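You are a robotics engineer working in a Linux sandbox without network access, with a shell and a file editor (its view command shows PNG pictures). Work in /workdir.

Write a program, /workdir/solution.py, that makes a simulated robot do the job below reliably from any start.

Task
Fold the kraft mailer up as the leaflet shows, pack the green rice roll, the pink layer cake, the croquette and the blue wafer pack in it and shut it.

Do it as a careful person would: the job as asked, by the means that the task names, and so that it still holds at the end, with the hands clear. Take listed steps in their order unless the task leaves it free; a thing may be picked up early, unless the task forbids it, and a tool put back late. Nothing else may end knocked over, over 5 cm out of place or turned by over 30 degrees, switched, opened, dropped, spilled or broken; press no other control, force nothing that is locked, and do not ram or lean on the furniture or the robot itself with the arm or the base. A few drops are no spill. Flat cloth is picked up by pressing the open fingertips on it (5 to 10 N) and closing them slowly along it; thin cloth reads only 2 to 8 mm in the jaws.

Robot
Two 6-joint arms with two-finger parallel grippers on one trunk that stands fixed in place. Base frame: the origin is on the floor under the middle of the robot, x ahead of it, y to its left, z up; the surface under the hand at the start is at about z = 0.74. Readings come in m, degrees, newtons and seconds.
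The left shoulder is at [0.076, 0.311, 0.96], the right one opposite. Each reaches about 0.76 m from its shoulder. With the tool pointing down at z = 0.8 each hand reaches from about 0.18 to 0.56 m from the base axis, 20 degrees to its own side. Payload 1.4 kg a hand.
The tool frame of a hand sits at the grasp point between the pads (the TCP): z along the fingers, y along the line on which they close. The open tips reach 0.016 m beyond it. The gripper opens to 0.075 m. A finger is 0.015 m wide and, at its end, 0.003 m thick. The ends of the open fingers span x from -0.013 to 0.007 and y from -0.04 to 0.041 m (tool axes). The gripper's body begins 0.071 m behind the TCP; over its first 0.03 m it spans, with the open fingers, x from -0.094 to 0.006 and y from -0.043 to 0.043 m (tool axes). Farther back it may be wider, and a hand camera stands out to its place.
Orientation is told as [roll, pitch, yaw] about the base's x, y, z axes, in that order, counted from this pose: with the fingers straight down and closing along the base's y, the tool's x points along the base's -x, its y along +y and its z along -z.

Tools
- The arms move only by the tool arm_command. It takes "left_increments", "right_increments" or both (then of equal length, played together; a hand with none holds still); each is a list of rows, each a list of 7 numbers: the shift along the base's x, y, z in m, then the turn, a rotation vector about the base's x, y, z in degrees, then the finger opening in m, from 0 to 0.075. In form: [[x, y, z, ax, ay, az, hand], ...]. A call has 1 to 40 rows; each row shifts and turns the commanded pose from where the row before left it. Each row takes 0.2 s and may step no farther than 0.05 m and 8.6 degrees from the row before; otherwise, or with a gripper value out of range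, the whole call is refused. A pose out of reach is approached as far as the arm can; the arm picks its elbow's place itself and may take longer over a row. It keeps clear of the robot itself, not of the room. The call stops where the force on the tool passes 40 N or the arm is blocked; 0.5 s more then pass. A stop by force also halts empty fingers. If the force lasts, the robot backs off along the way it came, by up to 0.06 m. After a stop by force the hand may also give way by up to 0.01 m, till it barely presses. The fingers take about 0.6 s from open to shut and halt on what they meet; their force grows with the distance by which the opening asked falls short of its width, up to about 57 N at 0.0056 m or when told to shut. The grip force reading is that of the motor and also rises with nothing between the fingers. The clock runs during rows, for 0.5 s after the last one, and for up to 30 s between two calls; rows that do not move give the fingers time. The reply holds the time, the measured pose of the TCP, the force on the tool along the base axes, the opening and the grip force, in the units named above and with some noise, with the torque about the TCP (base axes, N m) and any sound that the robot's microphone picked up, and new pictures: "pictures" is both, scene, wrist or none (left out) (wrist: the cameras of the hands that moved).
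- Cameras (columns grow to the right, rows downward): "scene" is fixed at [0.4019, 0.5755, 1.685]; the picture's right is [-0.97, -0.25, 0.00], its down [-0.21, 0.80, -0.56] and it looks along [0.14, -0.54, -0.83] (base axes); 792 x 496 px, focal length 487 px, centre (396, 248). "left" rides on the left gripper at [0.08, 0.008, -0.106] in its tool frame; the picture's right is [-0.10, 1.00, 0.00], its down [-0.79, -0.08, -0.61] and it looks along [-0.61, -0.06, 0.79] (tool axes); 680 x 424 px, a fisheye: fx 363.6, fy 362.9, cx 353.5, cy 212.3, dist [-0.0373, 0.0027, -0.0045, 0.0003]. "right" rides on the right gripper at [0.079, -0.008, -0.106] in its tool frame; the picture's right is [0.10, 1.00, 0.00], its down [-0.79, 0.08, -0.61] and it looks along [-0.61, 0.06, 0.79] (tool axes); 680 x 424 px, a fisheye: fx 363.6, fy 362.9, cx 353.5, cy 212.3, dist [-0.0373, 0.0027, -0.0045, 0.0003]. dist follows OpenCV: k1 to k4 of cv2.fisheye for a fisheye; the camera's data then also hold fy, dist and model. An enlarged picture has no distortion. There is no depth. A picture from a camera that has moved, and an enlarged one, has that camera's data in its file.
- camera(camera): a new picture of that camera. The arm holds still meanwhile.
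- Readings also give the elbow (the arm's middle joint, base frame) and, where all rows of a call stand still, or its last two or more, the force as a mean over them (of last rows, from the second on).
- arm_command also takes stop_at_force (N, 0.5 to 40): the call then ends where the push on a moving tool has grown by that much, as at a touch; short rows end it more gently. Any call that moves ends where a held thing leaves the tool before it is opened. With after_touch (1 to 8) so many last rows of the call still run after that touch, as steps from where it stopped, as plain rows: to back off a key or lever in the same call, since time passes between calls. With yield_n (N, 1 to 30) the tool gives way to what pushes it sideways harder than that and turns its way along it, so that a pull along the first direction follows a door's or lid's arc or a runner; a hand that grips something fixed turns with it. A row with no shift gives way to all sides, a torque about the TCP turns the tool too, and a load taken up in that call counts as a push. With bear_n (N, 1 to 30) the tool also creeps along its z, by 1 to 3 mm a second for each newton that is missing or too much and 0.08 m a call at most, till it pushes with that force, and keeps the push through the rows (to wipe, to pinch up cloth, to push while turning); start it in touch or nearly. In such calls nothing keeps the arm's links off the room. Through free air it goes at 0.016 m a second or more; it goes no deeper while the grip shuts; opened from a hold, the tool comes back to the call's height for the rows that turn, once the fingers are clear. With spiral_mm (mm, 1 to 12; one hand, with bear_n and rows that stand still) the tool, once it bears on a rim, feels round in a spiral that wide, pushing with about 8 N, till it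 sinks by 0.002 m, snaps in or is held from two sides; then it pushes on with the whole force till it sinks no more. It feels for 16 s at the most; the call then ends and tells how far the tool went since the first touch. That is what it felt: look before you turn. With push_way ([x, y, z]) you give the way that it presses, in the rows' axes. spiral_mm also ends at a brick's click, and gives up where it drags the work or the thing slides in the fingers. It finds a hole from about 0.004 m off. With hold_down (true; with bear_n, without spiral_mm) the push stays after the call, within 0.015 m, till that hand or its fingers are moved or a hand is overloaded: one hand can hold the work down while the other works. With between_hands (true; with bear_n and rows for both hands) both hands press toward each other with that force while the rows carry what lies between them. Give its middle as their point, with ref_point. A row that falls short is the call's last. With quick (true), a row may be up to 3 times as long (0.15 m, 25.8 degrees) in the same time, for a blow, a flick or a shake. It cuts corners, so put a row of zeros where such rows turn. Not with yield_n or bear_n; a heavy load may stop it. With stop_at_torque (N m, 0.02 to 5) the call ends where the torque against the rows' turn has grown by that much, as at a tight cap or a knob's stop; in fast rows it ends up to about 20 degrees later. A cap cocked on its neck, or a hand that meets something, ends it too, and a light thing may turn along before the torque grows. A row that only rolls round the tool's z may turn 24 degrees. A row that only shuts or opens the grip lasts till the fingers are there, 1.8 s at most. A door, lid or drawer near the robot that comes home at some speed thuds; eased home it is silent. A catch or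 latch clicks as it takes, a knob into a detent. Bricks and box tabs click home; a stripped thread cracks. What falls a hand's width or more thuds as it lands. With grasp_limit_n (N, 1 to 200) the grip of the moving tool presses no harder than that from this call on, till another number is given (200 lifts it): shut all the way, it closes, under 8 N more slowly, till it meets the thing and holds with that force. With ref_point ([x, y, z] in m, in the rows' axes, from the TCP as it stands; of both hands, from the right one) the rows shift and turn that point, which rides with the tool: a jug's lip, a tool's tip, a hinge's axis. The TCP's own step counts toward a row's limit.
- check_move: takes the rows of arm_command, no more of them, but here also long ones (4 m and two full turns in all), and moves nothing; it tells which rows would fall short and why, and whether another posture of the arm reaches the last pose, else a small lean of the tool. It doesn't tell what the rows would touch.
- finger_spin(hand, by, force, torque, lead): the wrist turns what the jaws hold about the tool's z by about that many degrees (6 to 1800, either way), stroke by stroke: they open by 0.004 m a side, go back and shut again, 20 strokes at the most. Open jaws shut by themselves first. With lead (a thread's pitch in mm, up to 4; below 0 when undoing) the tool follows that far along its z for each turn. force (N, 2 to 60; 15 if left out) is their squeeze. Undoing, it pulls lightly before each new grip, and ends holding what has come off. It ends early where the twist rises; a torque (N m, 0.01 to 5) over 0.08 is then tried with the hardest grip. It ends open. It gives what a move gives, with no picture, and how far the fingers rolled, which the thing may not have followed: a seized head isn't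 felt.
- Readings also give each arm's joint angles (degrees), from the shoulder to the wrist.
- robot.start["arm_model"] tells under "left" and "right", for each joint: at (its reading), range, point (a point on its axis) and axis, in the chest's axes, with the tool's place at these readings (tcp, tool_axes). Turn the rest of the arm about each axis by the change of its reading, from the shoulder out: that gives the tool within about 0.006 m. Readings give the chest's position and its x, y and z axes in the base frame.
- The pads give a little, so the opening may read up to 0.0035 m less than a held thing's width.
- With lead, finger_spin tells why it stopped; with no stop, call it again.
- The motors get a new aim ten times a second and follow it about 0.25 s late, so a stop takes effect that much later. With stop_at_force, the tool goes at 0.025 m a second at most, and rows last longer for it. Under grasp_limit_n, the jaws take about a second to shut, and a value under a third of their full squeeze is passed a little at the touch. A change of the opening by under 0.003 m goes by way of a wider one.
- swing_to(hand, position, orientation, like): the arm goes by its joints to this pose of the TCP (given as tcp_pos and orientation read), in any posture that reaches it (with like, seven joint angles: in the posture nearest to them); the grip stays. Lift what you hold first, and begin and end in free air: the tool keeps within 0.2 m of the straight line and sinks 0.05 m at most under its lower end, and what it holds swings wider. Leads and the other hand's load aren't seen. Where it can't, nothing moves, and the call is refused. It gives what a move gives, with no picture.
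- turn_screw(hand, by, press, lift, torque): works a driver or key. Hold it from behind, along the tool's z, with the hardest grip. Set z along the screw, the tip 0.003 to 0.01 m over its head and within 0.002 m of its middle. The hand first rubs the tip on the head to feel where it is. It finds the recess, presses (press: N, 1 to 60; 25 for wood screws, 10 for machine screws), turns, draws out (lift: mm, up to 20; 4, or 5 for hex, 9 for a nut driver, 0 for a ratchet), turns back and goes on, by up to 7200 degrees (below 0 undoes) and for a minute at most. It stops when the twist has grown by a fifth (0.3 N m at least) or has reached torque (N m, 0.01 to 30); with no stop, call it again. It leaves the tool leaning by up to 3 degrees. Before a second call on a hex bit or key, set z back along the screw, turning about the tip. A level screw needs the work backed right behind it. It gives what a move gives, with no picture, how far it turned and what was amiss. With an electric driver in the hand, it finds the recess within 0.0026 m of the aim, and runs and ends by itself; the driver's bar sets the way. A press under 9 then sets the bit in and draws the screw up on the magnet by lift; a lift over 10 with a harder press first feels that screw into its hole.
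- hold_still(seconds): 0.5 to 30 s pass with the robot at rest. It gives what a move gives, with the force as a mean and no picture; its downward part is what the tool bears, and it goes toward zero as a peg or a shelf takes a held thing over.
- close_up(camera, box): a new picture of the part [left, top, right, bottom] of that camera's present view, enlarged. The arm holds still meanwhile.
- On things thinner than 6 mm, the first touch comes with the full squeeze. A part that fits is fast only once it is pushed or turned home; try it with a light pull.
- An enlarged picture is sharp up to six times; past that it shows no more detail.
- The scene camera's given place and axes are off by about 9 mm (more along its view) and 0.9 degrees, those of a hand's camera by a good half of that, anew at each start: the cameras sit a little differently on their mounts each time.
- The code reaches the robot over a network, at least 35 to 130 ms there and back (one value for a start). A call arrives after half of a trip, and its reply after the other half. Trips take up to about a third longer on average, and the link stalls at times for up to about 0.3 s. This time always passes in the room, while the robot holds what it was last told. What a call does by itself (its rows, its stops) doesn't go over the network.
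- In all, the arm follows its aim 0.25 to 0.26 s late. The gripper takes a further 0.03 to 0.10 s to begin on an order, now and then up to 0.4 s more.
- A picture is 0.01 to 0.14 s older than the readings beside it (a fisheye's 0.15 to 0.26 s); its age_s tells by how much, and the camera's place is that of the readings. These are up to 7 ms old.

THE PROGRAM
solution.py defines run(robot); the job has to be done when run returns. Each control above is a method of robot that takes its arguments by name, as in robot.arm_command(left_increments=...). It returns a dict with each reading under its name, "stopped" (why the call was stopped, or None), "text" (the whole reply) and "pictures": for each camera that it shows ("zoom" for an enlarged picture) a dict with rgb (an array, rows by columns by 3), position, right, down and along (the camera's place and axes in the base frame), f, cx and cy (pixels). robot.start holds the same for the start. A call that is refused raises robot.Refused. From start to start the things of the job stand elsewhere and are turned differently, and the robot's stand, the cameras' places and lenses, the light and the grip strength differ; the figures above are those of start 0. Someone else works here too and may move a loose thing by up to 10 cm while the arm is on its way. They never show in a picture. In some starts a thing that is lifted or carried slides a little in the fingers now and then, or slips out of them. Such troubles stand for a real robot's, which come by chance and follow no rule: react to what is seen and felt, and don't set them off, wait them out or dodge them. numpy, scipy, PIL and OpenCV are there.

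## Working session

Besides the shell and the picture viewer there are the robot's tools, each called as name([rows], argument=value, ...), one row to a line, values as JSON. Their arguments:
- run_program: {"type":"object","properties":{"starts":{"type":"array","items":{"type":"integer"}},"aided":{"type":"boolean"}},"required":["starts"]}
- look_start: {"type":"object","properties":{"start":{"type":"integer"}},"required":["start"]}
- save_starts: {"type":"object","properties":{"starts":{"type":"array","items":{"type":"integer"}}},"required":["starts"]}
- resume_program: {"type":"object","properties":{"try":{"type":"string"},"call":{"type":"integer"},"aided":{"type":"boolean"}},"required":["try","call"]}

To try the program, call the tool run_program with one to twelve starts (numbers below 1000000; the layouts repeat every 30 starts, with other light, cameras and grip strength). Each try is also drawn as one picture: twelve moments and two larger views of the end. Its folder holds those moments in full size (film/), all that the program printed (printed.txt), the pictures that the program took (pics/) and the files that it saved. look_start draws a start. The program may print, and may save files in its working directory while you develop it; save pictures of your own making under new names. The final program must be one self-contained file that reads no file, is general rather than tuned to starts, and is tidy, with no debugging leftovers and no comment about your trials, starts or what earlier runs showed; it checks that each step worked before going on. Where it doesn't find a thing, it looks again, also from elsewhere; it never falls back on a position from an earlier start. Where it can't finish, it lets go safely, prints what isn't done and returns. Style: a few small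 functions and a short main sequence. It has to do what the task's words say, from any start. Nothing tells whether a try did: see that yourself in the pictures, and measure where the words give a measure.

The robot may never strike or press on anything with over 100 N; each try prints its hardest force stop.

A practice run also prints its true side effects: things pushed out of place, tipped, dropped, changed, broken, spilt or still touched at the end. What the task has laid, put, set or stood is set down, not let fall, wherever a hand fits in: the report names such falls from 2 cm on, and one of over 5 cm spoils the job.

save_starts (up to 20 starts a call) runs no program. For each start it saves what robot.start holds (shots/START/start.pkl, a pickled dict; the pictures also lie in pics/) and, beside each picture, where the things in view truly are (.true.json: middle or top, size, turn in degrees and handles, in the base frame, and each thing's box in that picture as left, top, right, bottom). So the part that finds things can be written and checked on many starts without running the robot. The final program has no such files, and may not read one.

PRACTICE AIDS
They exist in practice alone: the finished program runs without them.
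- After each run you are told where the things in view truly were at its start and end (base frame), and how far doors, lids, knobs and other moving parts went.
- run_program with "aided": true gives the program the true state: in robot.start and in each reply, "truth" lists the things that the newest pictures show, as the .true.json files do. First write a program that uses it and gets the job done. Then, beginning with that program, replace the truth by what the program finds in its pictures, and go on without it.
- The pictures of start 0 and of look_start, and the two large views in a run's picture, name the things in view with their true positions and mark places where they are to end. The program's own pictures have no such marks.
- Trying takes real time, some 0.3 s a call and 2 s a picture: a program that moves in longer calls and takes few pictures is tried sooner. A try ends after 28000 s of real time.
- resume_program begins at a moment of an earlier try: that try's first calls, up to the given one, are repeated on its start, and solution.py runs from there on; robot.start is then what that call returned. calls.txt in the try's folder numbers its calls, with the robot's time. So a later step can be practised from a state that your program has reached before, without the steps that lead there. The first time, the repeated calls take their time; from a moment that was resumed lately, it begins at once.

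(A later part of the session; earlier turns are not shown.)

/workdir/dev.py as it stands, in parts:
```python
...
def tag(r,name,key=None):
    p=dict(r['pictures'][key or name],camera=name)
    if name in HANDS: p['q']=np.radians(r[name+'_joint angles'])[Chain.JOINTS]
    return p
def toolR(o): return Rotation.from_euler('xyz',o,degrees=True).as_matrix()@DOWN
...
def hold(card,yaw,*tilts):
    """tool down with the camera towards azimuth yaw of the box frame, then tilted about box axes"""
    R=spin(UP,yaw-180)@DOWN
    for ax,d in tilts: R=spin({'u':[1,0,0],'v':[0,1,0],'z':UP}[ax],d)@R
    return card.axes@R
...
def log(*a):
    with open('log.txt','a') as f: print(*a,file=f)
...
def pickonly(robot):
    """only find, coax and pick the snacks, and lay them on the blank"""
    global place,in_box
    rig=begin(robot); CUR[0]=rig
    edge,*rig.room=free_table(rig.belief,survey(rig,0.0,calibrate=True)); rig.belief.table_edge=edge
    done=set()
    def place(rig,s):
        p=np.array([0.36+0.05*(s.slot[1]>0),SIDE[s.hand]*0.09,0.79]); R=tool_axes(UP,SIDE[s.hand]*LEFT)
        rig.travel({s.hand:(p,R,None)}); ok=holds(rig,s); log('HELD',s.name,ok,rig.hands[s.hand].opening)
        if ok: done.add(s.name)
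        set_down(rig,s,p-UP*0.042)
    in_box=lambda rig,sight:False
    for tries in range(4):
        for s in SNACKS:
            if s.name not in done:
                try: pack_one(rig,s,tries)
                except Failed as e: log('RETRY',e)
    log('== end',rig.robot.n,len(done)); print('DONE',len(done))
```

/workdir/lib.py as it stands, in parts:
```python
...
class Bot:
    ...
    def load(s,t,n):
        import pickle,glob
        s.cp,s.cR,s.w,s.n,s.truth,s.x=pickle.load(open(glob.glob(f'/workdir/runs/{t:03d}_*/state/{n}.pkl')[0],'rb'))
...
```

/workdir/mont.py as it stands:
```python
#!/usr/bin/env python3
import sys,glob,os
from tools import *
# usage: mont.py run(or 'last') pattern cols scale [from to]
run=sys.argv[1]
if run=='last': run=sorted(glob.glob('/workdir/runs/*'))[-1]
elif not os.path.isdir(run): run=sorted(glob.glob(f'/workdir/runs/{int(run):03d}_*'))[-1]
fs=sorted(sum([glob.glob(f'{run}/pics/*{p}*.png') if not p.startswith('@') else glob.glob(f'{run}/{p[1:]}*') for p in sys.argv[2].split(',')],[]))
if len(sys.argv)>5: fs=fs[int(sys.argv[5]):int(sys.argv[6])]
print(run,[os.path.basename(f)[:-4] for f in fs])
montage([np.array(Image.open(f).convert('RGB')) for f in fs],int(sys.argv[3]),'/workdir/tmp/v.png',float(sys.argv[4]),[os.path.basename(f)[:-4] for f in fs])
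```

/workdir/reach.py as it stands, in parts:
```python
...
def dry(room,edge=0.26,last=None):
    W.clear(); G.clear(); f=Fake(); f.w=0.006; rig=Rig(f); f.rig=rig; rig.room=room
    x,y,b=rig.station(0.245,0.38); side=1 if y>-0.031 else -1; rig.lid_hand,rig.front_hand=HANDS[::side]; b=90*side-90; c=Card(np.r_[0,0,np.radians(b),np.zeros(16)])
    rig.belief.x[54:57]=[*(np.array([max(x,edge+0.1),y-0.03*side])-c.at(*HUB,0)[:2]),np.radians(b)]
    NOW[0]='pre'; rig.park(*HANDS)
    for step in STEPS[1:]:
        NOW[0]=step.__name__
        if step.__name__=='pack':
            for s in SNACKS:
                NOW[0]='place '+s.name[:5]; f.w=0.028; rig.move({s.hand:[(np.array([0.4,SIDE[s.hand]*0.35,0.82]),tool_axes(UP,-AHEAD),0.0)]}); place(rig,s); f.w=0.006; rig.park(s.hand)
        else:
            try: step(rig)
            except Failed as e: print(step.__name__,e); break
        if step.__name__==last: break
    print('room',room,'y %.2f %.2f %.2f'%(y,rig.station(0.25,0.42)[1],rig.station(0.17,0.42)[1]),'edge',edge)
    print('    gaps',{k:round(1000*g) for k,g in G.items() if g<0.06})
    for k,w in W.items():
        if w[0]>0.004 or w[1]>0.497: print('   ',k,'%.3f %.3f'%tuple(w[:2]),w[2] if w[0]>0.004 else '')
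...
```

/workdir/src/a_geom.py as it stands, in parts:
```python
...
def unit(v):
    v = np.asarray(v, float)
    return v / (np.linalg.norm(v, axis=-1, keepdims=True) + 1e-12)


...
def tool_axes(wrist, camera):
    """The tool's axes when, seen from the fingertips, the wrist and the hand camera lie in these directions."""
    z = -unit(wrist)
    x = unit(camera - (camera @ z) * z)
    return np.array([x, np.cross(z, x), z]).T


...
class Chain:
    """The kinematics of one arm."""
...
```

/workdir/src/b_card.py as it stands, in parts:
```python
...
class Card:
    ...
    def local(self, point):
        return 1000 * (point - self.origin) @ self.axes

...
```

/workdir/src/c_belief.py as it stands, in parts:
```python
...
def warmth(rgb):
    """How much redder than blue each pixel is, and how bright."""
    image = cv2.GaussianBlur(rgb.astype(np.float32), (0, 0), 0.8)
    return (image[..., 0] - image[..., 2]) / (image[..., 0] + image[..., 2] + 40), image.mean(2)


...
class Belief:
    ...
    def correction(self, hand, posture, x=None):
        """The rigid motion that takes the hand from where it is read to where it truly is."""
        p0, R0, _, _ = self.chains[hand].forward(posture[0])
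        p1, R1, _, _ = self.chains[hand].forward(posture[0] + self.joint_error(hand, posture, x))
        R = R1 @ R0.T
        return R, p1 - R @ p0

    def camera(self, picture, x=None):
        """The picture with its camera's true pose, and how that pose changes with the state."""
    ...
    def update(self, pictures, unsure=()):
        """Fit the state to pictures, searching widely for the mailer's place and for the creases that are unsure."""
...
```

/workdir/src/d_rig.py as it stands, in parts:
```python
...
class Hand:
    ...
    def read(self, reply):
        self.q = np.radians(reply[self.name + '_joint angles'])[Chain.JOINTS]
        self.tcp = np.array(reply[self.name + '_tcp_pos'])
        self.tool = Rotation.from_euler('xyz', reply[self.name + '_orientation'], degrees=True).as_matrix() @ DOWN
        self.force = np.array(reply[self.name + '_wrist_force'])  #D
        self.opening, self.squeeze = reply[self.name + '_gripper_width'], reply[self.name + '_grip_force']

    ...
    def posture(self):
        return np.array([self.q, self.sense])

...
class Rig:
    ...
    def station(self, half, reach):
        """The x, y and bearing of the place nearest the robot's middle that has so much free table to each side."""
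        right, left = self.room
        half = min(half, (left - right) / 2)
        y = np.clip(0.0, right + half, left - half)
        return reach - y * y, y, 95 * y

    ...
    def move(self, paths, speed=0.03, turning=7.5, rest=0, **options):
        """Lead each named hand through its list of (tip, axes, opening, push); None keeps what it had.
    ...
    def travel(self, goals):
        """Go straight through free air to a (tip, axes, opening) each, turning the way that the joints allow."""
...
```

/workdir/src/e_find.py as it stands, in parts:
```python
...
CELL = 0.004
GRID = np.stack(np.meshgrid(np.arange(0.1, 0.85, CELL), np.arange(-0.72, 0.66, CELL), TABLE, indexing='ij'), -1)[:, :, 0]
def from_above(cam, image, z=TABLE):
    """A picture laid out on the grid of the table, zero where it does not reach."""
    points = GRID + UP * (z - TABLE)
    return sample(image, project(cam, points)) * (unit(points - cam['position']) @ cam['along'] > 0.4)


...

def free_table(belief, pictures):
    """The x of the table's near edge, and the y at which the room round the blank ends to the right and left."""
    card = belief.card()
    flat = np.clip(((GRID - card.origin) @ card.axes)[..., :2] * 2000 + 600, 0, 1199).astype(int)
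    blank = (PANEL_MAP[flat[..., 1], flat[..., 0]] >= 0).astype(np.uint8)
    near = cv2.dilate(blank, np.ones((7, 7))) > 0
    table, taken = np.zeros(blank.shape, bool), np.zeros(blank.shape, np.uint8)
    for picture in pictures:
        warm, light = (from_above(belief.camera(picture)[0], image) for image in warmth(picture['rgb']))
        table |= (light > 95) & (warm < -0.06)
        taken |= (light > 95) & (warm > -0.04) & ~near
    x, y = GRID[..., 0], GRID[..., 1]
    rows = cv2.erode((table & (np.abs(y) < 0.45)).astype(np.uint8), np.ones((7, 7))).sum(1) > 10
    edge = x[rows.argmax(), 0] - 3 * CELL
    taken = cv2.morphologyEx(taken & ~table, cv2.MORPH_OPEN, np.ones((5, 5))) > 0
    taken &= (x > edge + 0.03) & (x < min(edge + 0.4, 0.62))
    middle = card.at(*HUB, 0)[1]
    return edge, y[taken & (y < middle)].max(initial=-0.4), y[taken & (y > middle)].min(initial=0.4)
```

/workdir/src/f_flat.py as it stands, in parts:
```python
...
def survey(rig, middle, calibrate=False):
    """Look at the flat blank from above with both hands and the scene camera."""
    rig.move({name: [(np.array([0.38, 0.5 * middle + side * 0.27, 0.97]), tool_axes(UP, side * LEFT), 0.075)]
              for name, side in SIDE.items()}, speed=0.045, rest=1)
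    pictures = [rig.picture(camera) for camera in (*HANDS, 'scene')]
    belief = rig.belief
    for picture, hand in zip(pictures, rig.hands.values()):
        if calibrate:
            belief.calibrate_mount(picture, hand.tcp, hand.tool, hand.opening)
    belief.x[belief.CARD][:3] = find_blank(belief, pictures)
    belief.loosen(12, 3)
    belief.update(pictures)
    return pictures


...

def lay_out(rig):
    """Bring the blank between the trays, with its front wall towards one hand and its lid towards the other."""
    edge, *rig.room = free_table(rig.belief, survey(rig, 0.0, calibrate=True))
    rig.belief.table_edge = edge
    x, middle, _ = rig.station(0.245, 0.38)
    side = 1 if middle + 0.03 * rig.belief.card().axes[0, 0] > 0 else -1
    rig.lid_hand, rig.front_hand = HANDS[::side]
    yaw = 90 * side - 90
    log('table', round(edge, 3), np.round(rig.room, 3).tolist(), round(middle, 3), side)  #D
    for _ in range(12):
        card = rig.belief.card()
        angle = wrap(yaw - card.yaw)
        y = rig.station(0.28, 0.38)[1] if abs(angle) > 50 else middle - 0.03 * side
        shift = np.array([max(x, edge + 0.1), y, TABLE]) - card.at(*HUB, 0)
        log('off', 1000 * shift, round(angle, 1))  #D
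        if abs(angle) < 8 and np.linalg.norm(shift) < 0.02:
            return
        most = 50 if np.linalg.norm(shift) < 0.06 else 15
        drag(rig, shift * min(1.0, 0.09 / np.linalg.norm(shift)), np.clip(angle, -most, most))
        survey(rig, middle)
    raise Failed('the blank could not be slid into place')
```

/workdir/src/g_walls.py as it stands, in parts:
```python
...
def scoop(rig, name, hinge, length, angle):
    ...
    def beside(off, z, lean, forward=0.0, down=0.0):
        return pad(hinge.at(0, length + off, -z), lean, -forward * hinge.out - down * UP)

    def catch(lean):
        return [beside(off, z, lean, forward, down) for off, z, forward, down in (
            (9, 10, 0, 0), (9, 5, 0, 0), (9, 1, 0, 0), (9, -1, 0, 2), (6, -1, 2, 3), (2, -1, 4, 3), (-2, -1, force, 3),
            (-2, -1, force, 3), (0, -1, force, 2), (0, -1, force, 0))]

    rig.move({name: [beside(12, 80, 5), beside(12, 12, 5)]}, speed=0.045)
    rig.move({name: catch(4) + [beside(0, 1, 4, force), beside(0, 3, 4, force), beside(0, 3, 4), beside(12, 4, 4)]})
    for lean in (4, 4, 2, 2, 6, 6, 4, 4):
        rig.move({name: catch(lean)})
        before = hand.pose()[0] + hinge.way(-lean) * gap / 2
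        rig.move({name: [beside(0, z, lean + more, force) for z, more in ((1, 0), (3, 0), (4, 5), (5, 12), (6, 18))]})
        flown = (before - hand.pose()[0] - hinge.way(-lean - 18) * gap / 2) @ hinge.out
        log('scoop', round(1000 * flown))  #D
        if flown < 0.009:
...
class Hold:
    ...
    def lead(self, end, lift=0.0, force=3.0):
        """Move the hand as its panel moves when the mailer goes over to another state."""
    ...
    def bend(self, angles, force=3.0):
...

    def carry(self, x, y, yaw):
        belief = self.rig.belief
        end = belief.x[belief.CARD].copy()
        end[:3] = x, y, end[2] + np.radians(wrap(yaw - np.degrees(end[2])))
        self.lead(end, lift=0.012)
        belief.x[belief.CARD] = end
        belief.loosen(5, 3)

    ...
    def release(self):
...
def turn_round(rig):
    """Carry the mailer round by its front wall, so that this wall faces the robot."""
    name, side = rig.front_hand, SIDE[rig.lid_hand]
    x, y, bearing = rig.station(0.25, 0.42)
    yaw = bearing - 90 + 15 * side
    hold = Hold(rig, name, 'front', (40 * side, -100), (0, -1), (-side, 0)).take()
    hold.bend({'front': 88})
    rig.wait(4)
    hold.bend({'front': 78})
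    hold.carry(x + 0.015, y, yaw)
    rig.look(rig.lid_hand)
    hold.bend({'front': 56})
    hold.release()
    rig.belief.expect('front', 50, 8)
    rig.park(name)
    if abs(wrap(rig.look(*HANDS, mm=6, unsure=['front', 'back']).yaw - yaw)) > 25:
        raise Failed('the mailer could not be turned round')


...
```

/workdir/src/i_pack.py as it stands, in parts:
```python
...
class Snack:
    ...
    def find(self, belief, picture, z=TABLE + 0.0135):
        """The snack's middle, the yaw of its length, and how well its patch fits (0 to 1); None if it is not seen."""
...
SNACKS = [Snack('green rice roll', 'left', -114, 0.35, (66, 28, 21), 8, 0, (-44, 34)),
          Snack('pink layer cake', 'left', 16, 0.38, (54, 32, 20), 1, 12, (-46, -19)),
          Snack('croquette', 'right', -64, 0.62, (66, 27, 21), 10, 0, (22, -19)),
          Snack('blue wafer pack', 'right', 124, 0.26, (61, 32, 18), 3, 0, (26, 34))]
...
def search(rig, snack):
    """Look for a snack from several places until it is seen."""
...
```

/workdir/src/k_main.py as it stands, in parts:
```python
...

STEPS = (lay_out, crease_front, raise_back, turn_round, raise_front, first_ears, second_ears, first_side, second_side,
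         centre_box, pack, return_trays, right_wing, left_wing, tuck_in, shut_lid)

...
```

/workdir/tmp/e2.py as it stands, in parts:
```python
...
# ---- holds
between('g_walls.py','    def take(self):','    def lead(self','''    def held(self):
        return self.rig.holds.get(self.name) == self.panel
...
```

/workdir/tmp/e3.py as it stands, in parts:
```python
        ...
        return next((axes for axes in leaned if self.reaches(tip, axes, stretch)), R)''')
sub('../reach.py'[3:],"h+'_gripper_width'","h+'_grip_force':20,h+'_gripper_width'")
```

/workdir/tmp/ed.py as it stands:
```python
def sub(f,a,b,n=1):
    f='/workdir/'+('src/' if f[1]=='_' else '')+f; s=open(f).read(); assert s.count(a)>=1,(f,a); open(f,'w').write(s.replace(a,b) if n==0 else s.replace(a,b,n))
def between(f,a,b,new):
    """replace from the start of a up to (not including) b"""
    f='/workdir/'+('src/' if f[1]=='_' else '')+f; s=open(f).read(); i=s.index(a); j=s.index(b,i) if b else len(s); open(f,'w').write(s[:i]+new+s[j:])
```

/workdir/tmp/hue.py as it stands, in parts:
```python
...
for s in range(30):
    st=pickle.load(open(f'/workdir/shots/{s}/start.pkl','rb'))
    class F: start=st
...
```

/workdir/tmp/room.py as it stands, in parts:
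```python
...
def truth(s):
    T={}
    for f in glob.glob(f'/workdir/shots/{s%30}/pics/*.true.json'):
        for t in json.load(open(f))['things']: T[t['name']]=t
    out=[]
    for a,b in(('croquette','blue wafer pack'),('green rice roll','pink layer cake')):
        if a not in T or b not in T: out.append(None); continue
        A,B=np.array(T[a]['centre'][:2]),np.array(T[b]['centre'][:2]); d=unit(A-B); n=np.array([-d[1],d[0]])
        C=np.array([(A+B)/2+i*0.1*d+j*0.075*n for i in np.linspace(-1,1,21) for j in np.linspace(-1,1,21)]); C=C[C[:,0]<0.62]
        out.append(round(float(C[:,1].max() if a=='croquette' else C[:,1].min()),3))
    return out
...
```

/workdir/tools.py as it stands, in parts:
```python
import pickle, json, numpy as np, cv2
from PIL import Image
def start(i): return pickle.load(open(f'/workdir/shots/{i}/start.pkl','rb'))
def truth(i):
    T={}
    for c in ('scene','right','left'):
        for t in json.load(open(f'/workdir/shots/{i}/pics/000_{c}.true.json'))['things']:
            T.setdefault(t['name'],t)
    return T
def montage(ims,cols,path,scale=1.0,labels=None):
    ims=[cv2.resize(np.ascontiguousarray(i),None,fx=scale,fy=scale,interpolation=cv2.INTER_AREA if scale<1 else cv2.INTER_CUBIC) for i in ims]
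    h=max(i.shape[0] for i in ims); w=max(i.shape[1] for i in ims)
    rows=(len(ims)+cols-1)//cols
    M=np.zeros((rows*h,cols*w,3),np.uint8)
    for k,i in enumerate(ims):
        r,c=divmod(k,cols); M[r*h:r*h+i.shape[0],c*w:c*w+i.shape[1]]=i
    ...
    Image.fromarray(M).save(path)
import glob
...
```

View /workdir/tmp/v.png

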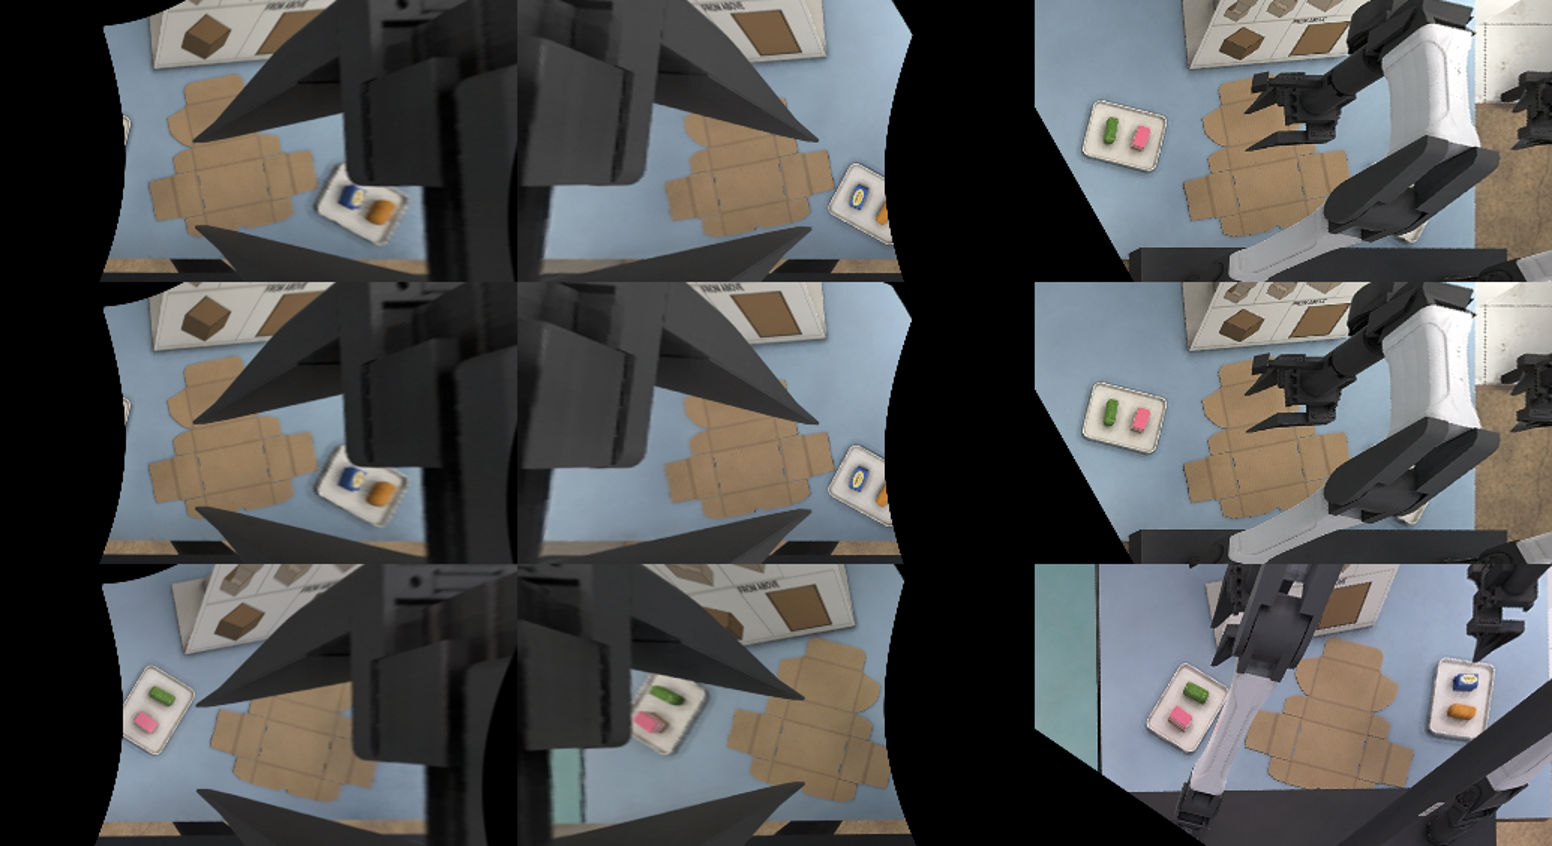

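```bash
cd /workdir; cat > tmp/room2.py <<'E'
import sys,glob,json; sys.path.insert(0,'/workdir')
from dev import *
from room import truth
class R:
    def __init__(s,st): s.start=st
for s in range(30):
    st=pickle.load(open(f'/workdir/shots/{s}/start.pkl','rb')); rig=Rig(R(st)); pics=[]
    for c,p in st['pictures'].items():
        p=dict(p,camera=c); p['rgb']=np.clip(p['rgb']*rig.gains[c]+0.5,0,255).astype(np.uint8)
        if c in HANDS: p['posture']=rig.hands[c].posture()
        pics.append(p)
    T={}
    for f in glob.glob(f'/workdir/shots/{s%30}/pics/*.true.json'):
        for t in json.load(open(f))['things']: T[t['name']]=t
    out=[]
    for sn in SNACKS:
        ss=[(sn.find(rig.belief,p),p['camera']) for p in pics]
        out.append(' '.join('%s%.0f(%.2f)'%(c[0],1000*np.linalg.norm(x[0][:2]-T[sn.name]['centre'][:2]) if sn.name in T else -1,x[2]) for x,c in ss if x) or '-')
    print(s,' | '.join(out))
E
cd tmp; python room2.py
```

```text
0 s17(0.84) r38(0.80) | s17(0.82) r40(0.57) l30(0.82) | s14(0.64) r15(0.44) | s6(0.42) r6(0.67)
1 s32(0.45) r17(0.77) l15(0.88) | s43(0.64) l13(0.85) | s24(0.81) r31(0.77) | s26(0.78) r45(0.53) l29(0.39)
2 s12(0.76) l19(0.96) | s12(0.70) l23(0.84) | s17(0.85) r10(0.80) | s17(0.80)
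3 s7(0.93) r53(0.82) l19(0.88) | s5(0.83) r45(0.64) l16(0.78) | s15(0.61) r14(0.88) l35(0.76) | s23(0.53) r18(0.82) l35(0.61)
4 s17(0.79) l34(0.95) | s21(0.37) l36(0.78) | s6(0.82) r27(0.91) l15(0.58) | s8(0.64) r25(0.84)
5 s30(0.51) r26(0.94) | r36(0.77) | s13(0.79) r10(0.94) | s14(0.78) r11(0.80)
6 s52(0.87) r89(0.86) l17(0.84) | s53(0.74) r91(0.92) l11(0.72) | s26(0.91) r38(0.80) l54(0.65) | s23(0.82) r48(0.71)
7 r70(0.53) l10(0.86) | l7(0.81) | s10(0.85) r19(0.78) | s11(0.79) r12(0.76)
8 l30(0.95) | l34(0.78) | s16(0.87) r24(0.79) l78(0.75) | s15(0.83) r19(0.74) l51(0.52)
9 s11(0.81) r88(0.94) l3(0.92) | r112(0.92) l4(0.78) | s10(0.83) r17(0.95) l1(0.80) | s11(0.82) r16(0.78) l10(0.49)
10 s28(0.45) r61(0.81) l5(0.87) | s20(0.53) r52(0.83) l10(0.82) | s10(0.94) r35(0.72) l61(0.62) | s11(0.86) r32(0.64) l65(0.47)
11 s17(0.90) r94(0.84) l8(0.92) | s17(0.83) r81(0.85) l6(0.85) | r22(0.91) | r19(0.84) l14(0.62)
12 s19(0.64) l29(0.99) | s26(0.64) l38(0.88) | s25(0.53) r24(0.89) l66(0.50) | r23(0.86)
13 r38(0.86) l10(0.94) | r43(0.78) l11(0.72) | s18(0.91) r43(0.94) | s19(0.87) r52(0.88)
14 s15(0.91) l38(0.95) | s15(0.84) l36(0.95) | r4(0.90) l24(0.69) | r2(0.77) l33(0.49)
15 s25(0.94) r43(0.73) l18(0.84) | s27(0.79) r39(0.58) l18(0.70) | s30(0.60) r18(0.97) l74(0.93) | s34(0.60) r17(0.86)
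16 s12(0.88) r34(0.91) l19(0.54) | s12(0.84) r35(0.75) l17(0.67) | s1(0.63) r19(0.84) | s11(0.49) r15(0.80)
17 s11(0.93) r3(0.81) l9(0.40) | s8(0.86) r3(0.67) l13(0.78) | s35(0.47) r8(0.95) | r4(0.80)
18 s8(0.86) r95(0.79) l13(0.87) | s7(0.80) r84(0.97) l11(0.83) | s14(0.70) r36(0.81) | s22(0.43) r38(0.75) l12(0.41)
19 s8(0.70) r56(0.69) l35(0.41) | r50(0.60) | s11(0.68) | s10(0.50) r11(0.70)
20 s41(0.80) r33(0.83) l18(0.84) | s38(0.75) r31(0.67) l15(0.74) | s9(0.94) r26(0.77) l61(0.88) | s7(0.88) r25(0.68) l63(0.38)
21 s13(0.78) l15(0.95) | s17(0.47) l14(0.83) | s14(0.86) r10(0.81) l94(0.47) | s13(0.88) r8(0.64)
22 s14(0.92) l9(0.82) | s15(0.87) l12(0.69) | s13(0.77) r16(0.58) l43(0.56) | s13(0.57) l59(0.40)
23 l7(0.88) | s15(0.80) l6(0.76) | s13(0.90) r25(0.62) l42(0.46) | s14(0.86) r36(0.46)
24 r12(0.91) l4(0.83) | l4(0.72) | s4(0.88) r7(0.92) l68(0.66) | s7(0.89) r3(0.87) l65(0.43)
25 r31(0.90) | - | s38(0.82) r7(0.98) | s35(0.65) r10(0.88)
26 s37(0.86) r23(0.73) | s41(0.61) r30(0.49) l13(0.80) | s9(0.83) | s7(0.82) r21(0.65)
27 l11(0.92) | s29(0.68) l10(0.88) | s25(0.68) r10(0.81) | s25(0.50) r17(0.69)
28 s18(0.92) l16(0.92) | s19(0.86) l16(0.86) | s30(0.57) r13(0.73) l65(0.61) | s33(0.41) r22(0.55) l83(0.39)
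29 s11(0.83) l4(0.93) | s11(0.83) l4(0.85) | r8(0.87) l28(0.79) | s4(0.38) r9(0.63) l21(0.47)
```

```bash
cd /workdir/tmp; python - <<'E'
from ed import *
between('e_find.py','def free_table',None,'''def table_edge(belief, pictures):
    """The x of the table's near edge."""
    table = np.zeros(GRID.shape[:2], bool)
    for picture in pictures:
        warm, light = (from_above(belief.camera(picture)[0], image) for image in warmth(picture['rgb']))
        table |= (light > 95) & (warm < -0.06) & (np.abs(GRID[..., 1]) < 0.45)
    rows = cv2.erode(table.astype(np.uint8), np.ones((7, 7))).sum(1) > 10
    return GRID[rows.argmax(), 0, 0] - 3 * CELL


''')
f='f_flat.py'
sub(f,'''def lay_out(rig):
    """Bring the blank between the trays, with its front wall towards one hand and its lid towards the other."""
    edge, *rig.room = free_table(rig.belief, survey(rig, 0.0, calibrate=True))
    rig.belief.table_edge = edge
    x, middle, _ = rig.station(0.245, 0.38)
''','''def tray_edge(rig, name):
    """The y at which the tray on one hand's side begins, as told by the two snacks that lie side by side in it."""
    a, b = (search(rig, snack)[0] for snack in SNACKS if snack.hand == name)
    along = unit(a - b)
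    tray = (a + b) / 2 + np.mgrid[-0.1:0.1:21j, -0.075:0.075:16j].reshape(2, -1).T @ [along, np.cross(UP, along)]
    return SIDE[name] * np.min(SIDE[name] * tray[tray[:, 0] < 0.62, 1], initial=0.4)


def look_round(rig):
    """Find the blank, the table's edge and the room between the trays."""
    rig.belief.table_edge = table_edge(rig.belief, survey(rig, 0.0, calibrate=True))
    rig.room = tray_edge(rig, 'right'), tray_edge(rig, 'left')


def lay_out(rig):
    """Bring the blank between the trays, with its front wall towards one hand and its lid towards the other."""
    edge, (x, middle, _) = rig.belief.table_edge, rig.station(0.245, 0.38)
''')
sub(f,'''    for _ in range(12):
        card = rig.belief.card()
''','''    for _ in range(13):
        survey(rig, middle)
        card = rig.belief.card()
''')
sub(f,'''np.clip(angle, -most, most))
        survey(rig, middle)
''','''np.clip(angle, -most, most))
''')
sub(f,"speed=0.045, rest=1)","speed=0.045)")
sub(f,"    rig.move({name: [(np.array([0.38, 0.5 * middle + side * 0.27, 0.97]), tool_axes(UP, side * LEFT), 0.075)]\n              for name, side in SIDE.items()}, speed=0.045)","    rig.travel({name: (np.array([0.38, 0.5 * middle + side * 0.27, 0.97]), tool_axes(UP, side * LEFT), 0.075)\n                for name, side in SIDE.items()})")
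sub('k_main.py',"STEPS = (lay_out, crease_front, raise_back, turn_round, raise_front, first_ears, second_ears, first_side, second_side,\n         centre_box,","STEPS = (look_round, lay_out, crease_front, raise_back, turn_round, raise_front, first_ears, second_ears, first_side,\n         second_side, centre_box,")
sub('dev.py',"edge,*rig.room=free_table(rig.belief,survey(rig,0.0,calibrate=True)); rig.belief.table_edge=edge","look_round(rig)")
sub('reach.py',"for step in STEPS[1:]","for step in STEPS[2:]")
sub('g_walls.py',"""    hold.bend({'front': 56})
    hold.release()
""","""    hold.bend({'front': 56})
    hold.carry(x + 0.015 + 0.2 * abs(y), y, yaw, lift=0)
    hold.release()
""")
sub('g_walls.py',"def carry(self, x, y, yaw):","def carry(self, x, y, yaw, lift=0.012):")
sub('g_walls.py',"self.lead(end, lift=0.012)","self.lead(end, lift)")
E
cd ..; python reach.py "[(-0.4,0.086,0.156),(-0.384,0.135,0.168),(-0.17,0.307,0.164)]"; sed -n '/^def place/,/^def slide/p' src/i_pack.py | head -5; grep -h "^packed\|^held" runs/08[04]*/log.txt | cut -c1-100
```

```text
room (-0.4, 0.086) y -0.16 -0.16 -0.08 edge 0.156
    gaps {'raise_back': 47, 'raise_front': 41, 'first_ears': 39, 'second_ears': 39, 'tuck_in': 34, 'shut_lid': 51}
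    ('raise_back', 'r') 0.014 0.451 [-36, 58, 72, 88, 49, -52]
    ('second_ears', 'r') 0.038 0.361 [-25, 19, 127, 21, 47, -118]
    ('right_wing', 'r') 0.009 0.480 [-6, 46, 57, 88, 61, -2]
room (-0.384, 0.135) y -0.11 -0.11 -0.04 edge 0.168
    gaps {'raise_back': 47, 'raise_front': 41, 'first_ears': 39, 'second_ears': 39, 'tuck_in': 34, 'shut_lid': 51}
    ('second_ears', 'r') 0.017 0.358 [-17, 21, 125, 17, 48, -118]
room (-0.17, 0.307) y 0.07 0.07 0.00 edge 0.164
    gaps {'raise_back': 47, 'raise_front': 41, 'first_ears': 39, 'second_ears': 39, 'tuck_in': 34, 'shut_lid': 51}
def place(rig, snack):
    """Carry a snack into the box, where there is most room, then over to its place, and set it down there."""
    name, hand, belief, (u, v) = snack.hand, rig.hands[snack.hand], rig.belief, snack.slot
    lean, forward = min(np.degrees(np.arcsin(-hand.aim[1][2, 0])), 22), 21 if v > 0 else 5

held green rice roll 0.0274 (array([ 2.2, -1.8,  6.5]), -89, np.float64(0.93))
packed green rice roll (array([-40.5,  30.2,  12. ]), -91, np.float64(0.97))
held pink layer cake 0.0315 (array([ 2.1, -0.1,  6.5]), 86, np.float64(0.83))
held pink layer cake 0.0315 (array([ 2.5, -0.2,  6.5]), 87, np.float64(0.84))
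packed pink layer cake (array([-38. , -22.2,  12. ]), -82, np.float64(0.93))
packed croquette None
packed croquette None
held green rice roll 0.0277 (array([ 2.5, -3.5,  6.5]), -89, np.float64(0.93))
packed green rice roll (array([-36.1,  31.5,  12. ]), -89, np.float64(0.96))
held pink layer cake 0.0315 (array([ 2.1, -0.9,  6.5]), 88, np.float64(0.86))
held pink layer cake 0.0315 (array([ 1.4, -0.6,  6.5]), 89, np.float64(0.88))
held pink layer cake 0.0315 (array([ 2.2, -0.7,  6.5]), 87, np.float64(0.85))
packed pink layer cake (array([-36. , -21.9,  12. ]), -82, np.float64(0.93))
held croquette 0.0267 (array([-1.5,  0.5,  6.5]), -82, np.float64(0.9))
held croquette 0.0267 (array([-1.2,  0.7,  6.5]), -83, np.float64(0.88))
packed croquette (array([  7.1, -20.4,  12. ]), -88, np.float64(0.9))
held blue wafer pack 0.0318 (array([-2.5, -2.6,  6.5]), 90, np.float64(0.88))
packed blue wafer pack (array([24.7, 34.6, 12. ]), 87, np.float64(0.87))
held green rice roll 0.0276 (array([ 6.9, -3. ,  6.5]), -89, np.float64(0.82))
packed green rice roll (array([-39.4,  28.4,  12. ]), -91, np.float64(0.93))
held pink layer cake 0.0319 (array([ 4.8, -0.5,  6.5]), 84, np.float64(0.85))
packed pink layer cake (array([-36.8, -26.1,  12. ]), -84, np.float64(0.94))
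held croquette 0.0271 (array([3.7, 0.1, 6.5]), -85, np.float64(0.97))
held croquette 0.027 (array([ 5.2, -0.2,  6.5]), -85, np.float64(0.93))
held croquette 0.027 (array([ 4.5, -0.1,  6.5]), -85, np.float64(0.93))
held croquette 0.027 (array([ 5.1, -0.2,  6.5]), -85, np.float64(0.95))
packed croquette (array([205.9, -18.8,  12. ]), -85, np.float64(0.93))
held blue wafer pack 0.0316 (array([-3.8, -3.1,  6.5]), -87, np.float64(0.9))
packed blue wafer pack (array([16. , 33.3, 12. ]), -84, np.float64(0.86))
held croquette 0.0266 (array([-2.9,  0.1,  6.5]), -83, np.float64(0.95))
packed croquette (array([  8.9, -24.7,  12. ]), -88, np.float64(0.91))
held green rice roll 0.0276 (array([ 1.5, -2.1,  6.5]), -88, np.float64(0.96))
packed green rice roll (array([-37.2,  32.5,  12. ]), -91, np.float64(0.96))
held pink layer cake 0.0313 (array([ 5.8, -1.7,  6.5]), -90, np.float64(0.83))
packed pink layer cake (array([-38. , -11.6,  12. ]), 87, np.float64(0.94))
held croquette 0.0268 (array([-7.5, -0.8,  6.5]), 88, np.float64(0.93))
packed croquette (array([ 16.2, -12.2,  12. ]), 88, np.float64(0.99))
held blue wafer pack 0.0316 (array([-7.6, -3.1,  6.5]), 83, np.float64(0.87))
held blue wafer pack 0.0316 (array([-7.2, -3.5,  6.5]), 83, np.float64(0.86))
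held blue wafer pack 0.0316 (array([-7.9, -3.2,  6.5]), 82, np.float64(0.87))
held blue wafer pack 0.0316 (array([-8. , -3.5,  6.5]), 83, np.float64(0.88))
packed blue wafer pack (array([179.8, -24.1,  12. ]), 85, np.float64(0.87))
held blue wafer pack 0.0317 (array([ 2.2, -2.5,  6.5]), 82, np.float64(0.76))
held blue wafer pack 0.0317 (array([ 2.1, -2.8,  6.5]), 83, np.float64(0.75))
packed blue wafer pack (array([17. , 35.7, 12. ]), 88, np.float64(0.86))
```

```bash
cd /workdir; cat rr.py | head -30; grep -n -B1 "^held" runs/084_start11/log.txt | tail -14 | cut -c1-60; python rr.py 084_start11 right 292 312; grep -n -B1 "^held croq" runs/080_start8/log.txt | cut -c1-70
```

```text
import pickle,glob,sys,numpy as np
np.set_printoptions(precision=1,suppress=True,linewidth=220)
run,h,a,b=sys.argv[1],sys.argv[2],int(sys.argv[3]),int(sys.argv[4])
d=sorted(glob.glob('runs/*'))[-1] if run=='last' else sorted(glob.glob(f'runs/{int(run):03d}_*'))[-1] if run.isdigit() else 'runs/'+run
for n in range(a,b+1):
    try: r=pickle.load(open(f'{d}/rec/{n:04d}.pkl','rb'))
    except FileNotFoundError: continue
    if r['call']=='camera':
        print(n,'cam',r['kw']['camera'],[(t['name'][:8],t['centre'],t['yaw']) for t in r.get('truth',[]) if len(sys.argv)>5 and any(w in t['name'] for w in sys.argv[5].split(','))]); continue
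    odd=[l for l in r['text'].split('\n') if not l.startswith(('stops so far','clock','left_','right_','left joints','right joints','chest'))]
    print(n,r['clock'],{k[0]:len(v) for k,v in r['kw'].items() if 'incr' in k},np.array(r[h+'_tcp_pos'])*1000,'F',r[h+'_wrist_force'],'w',r[h+'_gripper_width'],r[h+'_grip_force'],r['stopped'] or '',odd or '')
--
92-293 r93 0.98 E(438,38,-93) T-E(3,-1,1)
93:held blue wafer pack 0.0316 (array([-7.6, -3.1,  6.5]), 8
94-298 r39 0.97 E(437,36,-93) T-E(4,1,1)
95:held blue wafer pack 0.0316 (array([-7.2, -3.5,  6.5]), 8
96-303 r66 0.97 E(436,39,-93) T-E(5,-2,1)
97:held blue wafer pack 0.0316 (array([-7.9, -3.2,  6.5]), 8
98-308 r56 0.97 E(437,39,-93) T-E(4,-2,1)
99:held blue wafer pack 0.0316 (array([-8. , -3.5,  6.5]), 8
--
104-331 r98 0.96 E(437,39,-92) T-E(4,-2,0)
105:held blue wafer pack 0.0317 (array([ 2.2, -2.5,  6.5]), 
106-336 r64 0.97 E(435,38,-92) T-E(6,-1,0)
107:held blue wafer pack 0.0317 (array([ 2.1, -2.8,  6.5]), 
292 489.1 {'r': 5} [410.   25.5 856.3] F [-4.2, -6.6, 0.5] w 0.0316 15.8  
293 cam right []
294 490.3 {'r': 2} [449.7   5.6 841.7] F [1.6, 1.3, 0.2] w 0.0316 16.7  
295 491.9 {'r': 5} [447.9   4.3 806.6] F [1.1, 1.8, 1.8] w 0.0316 16.1  
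296 493.3 {'r': 4} [452.7   5.5 791. ] F [-1.3, -3.4, 5.7] w 0.0316 16.5  
297 494.5 {'r': 3} [409.8  30.1 858.3] F [2.4, 3.0, -2.0] w 0.0316 16.5  
298 cam right []
299 495.7 {'r': 2} [444.    2.1 837.8] F [-1.1, -1.7, 0.6] w 0.0316 15.8  
300 497.4 {'r': 5} [445.    2.9 804.4] F [-4.3, -4.9, 2.1] w 0.0316 15.8  
301 498.8 {'r': 4} [452.2   4.4 791.7] F [0.3, -0.1, 3.8] w 0.0316 16.6  
302 500.0 {'r': 3} [409.   28.7 857.7] F [-0.2, -0.2, -0.9] w 0.0316 16.6  
303 cam right []
304 501.2 {'r': 2} [447.2   6.7 840.7] F [-0.6, 0.0, 2.0] w 0.0316 16.2  
305 502.8 {'r': 5} [445.5   4.6 805.2] F [3.0, 4.4, 0.6] w 0.0316 15.8  
306 504.2 {'r': 4} [448.6   5.1 791.5] F [-2.7, -4.5, 4.5] w 0.0316 16.6  
307 505.4 {'r': 3} [408.2  31.5 858.4] F [-0.4, -1.5, -2.0] w 0.0316 16.8  
308 cam right []
309 506.6 {'r': 2} [446.3   4.2 839.7] F [4.2, 5.2, 0.5] w 0.0316 16.1  
310 508.1 {'r': 5} [445.9   4.3 805.7] F [0.1, -0.1, 0.6] w 0.0316 15.8  
311 509.5 {'r': 4} [451.3   5.5 791.5] F [0.0, -0.9, 3.8] w 0.0316 16.1  
312 512.5 {'r': 12} [ 406.9 -137.7  784.4] F [-3.9, -0.4, 1.9] w 0.0314 15.6  
72-239 r37 0.99 E(449,-2,276) T-E(1,-12,-2)
73:held croquette 0.0271 (array([3.7, 0.1, 6.5]), -85, np.float64(0.97
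74-243 r31 1.00 E(451,0,276) T-E(-0,-14,-2)
75:held croquette 0.027 (array([ 5.2, -0.2,  6.5]), -85, np.float64(0.
76-247 r29 0.99 E(452,-6,276) T-E(-1,-8,-1)
77:held croquette 0.027 (array([ 4.5, -0.1,  6.5]), -85, np.float64(0.
--
79-251 r41 0.99 E(451,-5,276) T-E(-0,-9,-1)
80:held croquette 0.027 (array([ 5.1, -0.2,  6.5]), -85, np.float64(0.
--
91-295 r56 0.99 E(451,-4,277) T-E(-0,-10,-2)
92:held croquette 0.0266 (array([-2.9,  0.1,  6.5]), -83, np.float64(0
```

```bash
cd /workdir; cat > tmp/desc.py <<'E'
import sys,re,glob; sys.path.insert(0,'/workdir')
from dev import *
# tip in the true box frame during placing
for run in sys.argv[1:]:
  for d in sorted(glob.glob(f'/workdir/runs/{run}*')):
    L=open(d+'/log.txt').read().split('\n')
    for i,l in enumerate(L):
        if not l.startswith('held'): continue
        n=int(L[i-1].split()[0]); b,pics,uns,T=pickle.load(open(f'{d}/bp/{n:04d}.pkl','rb')); b.update(pics); h=pics[0]['camera']; c=b.card(); out=[]
        for k in range(n+1,n+6):
            r=pickle.load(open(f'{d}/rec/{k:04d}.pkl','rb'))
            if r['call']!='arm_command': break
            q=np.radians(r[h+'_joint angles'])[Chain.JOINTS]; R,t=b.correction(h,np.array([q,np.zeros(6)])); tip=R@(np.array(r[h+'_tcp_pos'])+TIP*toolR(r[h+'_orientation'])[:,2])+t
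            out.append('%s'%c.local(tip).round().astype(int))
        print(d.split('/')[-1],n,l[5:11],re.search(r'T-E\S*',L[i-1])[0],*out)
E
python tmp/desc.py 080 084
```

```text
080_start23 191 green  T-E(-7,-2,-1) [-42  16  79] [-44  16  43] [-44  14  14] [-42  33  18] [-42  34   6]
080_start23 214 pink l T-E(-7,-5,-1) [-35 -21  82] [-19   1  68] [-45 -20  94]
080_start23 218 pink l T-E(-8,-5,-1) [-39 -24  81] [-40 -27  42] [-39 -27  16] [-41 -26  16] [-40 -24   4]
080_start3 204 green  T-E(5,-2,-1) [-45  14  80] [-44  16  44] [-43  16  17] [-45  33  17] [-41  35  10]
080_start3 227 pink l T-E(7,-6,-1) [-38 -22  83] [-20  -3  67] [-43 -17 103]
080_start3 231 pink l T-E(7,-5,-1) [-34 -17  80] [-17   3  65] [-47 -18  98]
080_start3 235 pink l T-E(7,-6,-2) [-40 -22  81] [-40 -25  44] [-40 -26  18] [-42 -25  16] [-41 -24   5]
080_start3 258 croque T-E(2,-8,-0) [ 38 -18  83] [27  4 68] [ 20 -23  91]
080_start3 262 croque T-E(2,-12,-1) [ 38 -20  81] [ 42 -24  44] [ 43 -25  18] [ 20 -25  20] [ 17 -23   6]
080_start3 285 blue w T-E(2,-4,-1) [44 17 78] [46 15 46] [46 15 18] [27 32 20] [26 34  9]
080_start8 193 green  T-E(3,-4,-1) [-49  12  77] [-48  12  41] [-49  11  14] [-48  30  15] [-47  32   5]
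080_start8 216 pink l T-E(3,-5,-1) [-42 -27  75] [-41 -28  41] [-41 -28  15] [-43 -27  15] [-42 -26  10]
080_start8 239 croque T-E(1,-12,-2) [ 38 -22  76] [31 -5 57] [ 23 -20  96]
080_start8 243 croque T-E(-0,-14,-2) [ 36 -23  79] [31 -6 58] [ 23 -21  95]
080_start8 247 croque T-E(-1,-8,-1) [ 38 -22  78] [32 -4 58] [ 25 -20  93]
080_start8 251 croque T-E(-0,-9,-1) [ 36 -21  79] [31 -5 58] [194 -21  20] [193 -21   2] [193 -23   1]
080_start8 272 blue w T-E(1,-12,-2) [44 20 79] [45 17 44] [46 16 15] [26 32 16] [24 35  9]
080_start8 295 croque T-E(-0,-10,-2) [ 38 -17  81] [ 42 -20  44] [ 42 -20  16] [ 22 -25  16] [ 19 -21   7]
084_start11 212 green  T-E(4,5,0) [-42  12  78] [-43  15  42] [-44  14  16] [-44  32  17] [-40  35   8]
084_start11 236 pink l T-E(5,5,0) [-47 -22  77] [-45 -22  43] [-45 -21  17] [-46 -20  16] [-45 -17   5]
084_start11 266 croque T-E(3,2,1) [ 48 -17  75] [ 49 -18  42] [ 49 -18  15] [ 25 -23  17] [ 22 -20   3]
084_start11 293 blue w T-E(3,-1,1) [47 19 78] [49 16 43] [48 21 28] [ 24 -21  96]
084_start11 298 blue w T-E(4,1,1) [50 15 75] [49 16 41] [47 23 28] [ 25 -20  95]
084_start11 303 blue w T-E(5,-2,1) [48 18 77] [50 16 42] [50 20 28] [ 24 -21  96]
084_start11 308 blue w T-E(4,-2,1) [50 17 76] [50 16 42] [49 22 28] [191 -20  22] [191 -20   9]
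084_start11 331 blue w T-E(4,-2,0) [37 19 77] [40 17 42] [39 24 27] [ 24 -20  95]
084_start11 336 blue w T-E(6,-1,0) [38 17 78] [39 17 44] [38 20 21] [23 34 17] [23 34 14]
```

```bash
cd /workdir; python - <<'E'
import pickle,numpy as np
np.set_printoptions(precision=1,suppress=True,linewidth=200)
for run,a,b,h in [('080_start8',238,242,'right'),('080_start3',226,229,'left')]:
  for n in range(a,b+1):
    r=pickle.load(open(f'runs/{run}/rec/{n:04d}.pkl','rb'))
    if r['call']!='arm_command': continue
    rows=np.array(r['kw'][h+'_increments'])
    print(n,len(rows),rows.sum(0)[:6]*[1000,1000,1000,1,1,1],1000*np.array(r[h+'_tcp_pos']),r[h+'_orientation'],r[h+'_joint angles'],r[h+'_wrist_force'],r[h+'_wrist_torque'],r['text'].split('\n')[0][:80])
E
python mont.py runs/080_start8 @ov/0239,@ov/0243,@ov/0247,@ov/0295 2 1
```

```text
238 6 [-13.6 175.2  -5.1  -1.1  -0.2  -1.2] [430.7 -39.  846. ] [5.7, -20.0, 94.6] [32.5, 45.6, 0.0, 70.6, 59.4, 69.6, -62.3] [-8.3, -4.8, -1.3] [0.04, -0.02, 0.05] clock: 435.6
240 1 [  4.5 -12.9  -8.7   1.2  -1.6   0.6] [434.5 -51.  833.4] [4.8, -20.4, 95.3] [31.0, 44.8, 0.0, 74.9, 55.6, 69.6, -64.3] [5.3, 2.5, -1.0] [-0.03, 0.04, -0.03] clock: 436.6
241 5 [ -2.1  -1.3 -41.8  -0.5   0.9   0. ] [450.1 -42.8 813.6] [0.1, -22.4, 96.8] [30.9, 45.7, 0.0, 78.2, 46.6, 69.6, -64.3] [3.3, 1.5, 2.6] [0.09, -0.14, -0.02] clock: 438.1
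242 2 [ 2.2 19.2 61.4  0.2 -0.4 -0.4] [434.9 -35.6 853. ] [5.1, -20.4, 94.7] [32.5, 45.8, 0.0, 68.6, 60.5, 69.6, -62.2] [-5.9, -3.3, -2.1] [0.04, -0.04, 0.04] clock: 439.1
226 6 [  -4.2 -157.7    0.4   -0.9    0.5    0.9] [416.2  17.9 856.2] [-1.7, -1.5, -87.5] [41.5, 53.9, 0.0, 54.0, 72.2, 87.7, -46.0] [-8.4, 7.5, -1.8] [0.03, -0.1, -0.06] clock: 434.1
228 1 [-4.7 -3.7 -9.  -1.3 -1.2  0.1] [414.6  11.9 845.6] [-0.6, -3.1, -87.5] [42.1, 52.6, 0.0, 58.6, 67.1, 87.4, -45.5] [9.3, -7.2, -0.2] [-0.01, 0.01, -0.02] clock: 435.2
229 5 [ -1.6   1.5 -42.    0.7   0.8   0. ] [432.4  -5.1 831.2] [3.6, -7.4, -87.7] [42.1, 52.9, 0.0, 61.0, 58.3, 87.3, -45.1] [1.5, -0.3, 5.8] [-0.2, -0.21, 0.0] clock: 436.9
runs/080_start8 ['0239_right', '0243_right', '0247_right', '0295_right']
```

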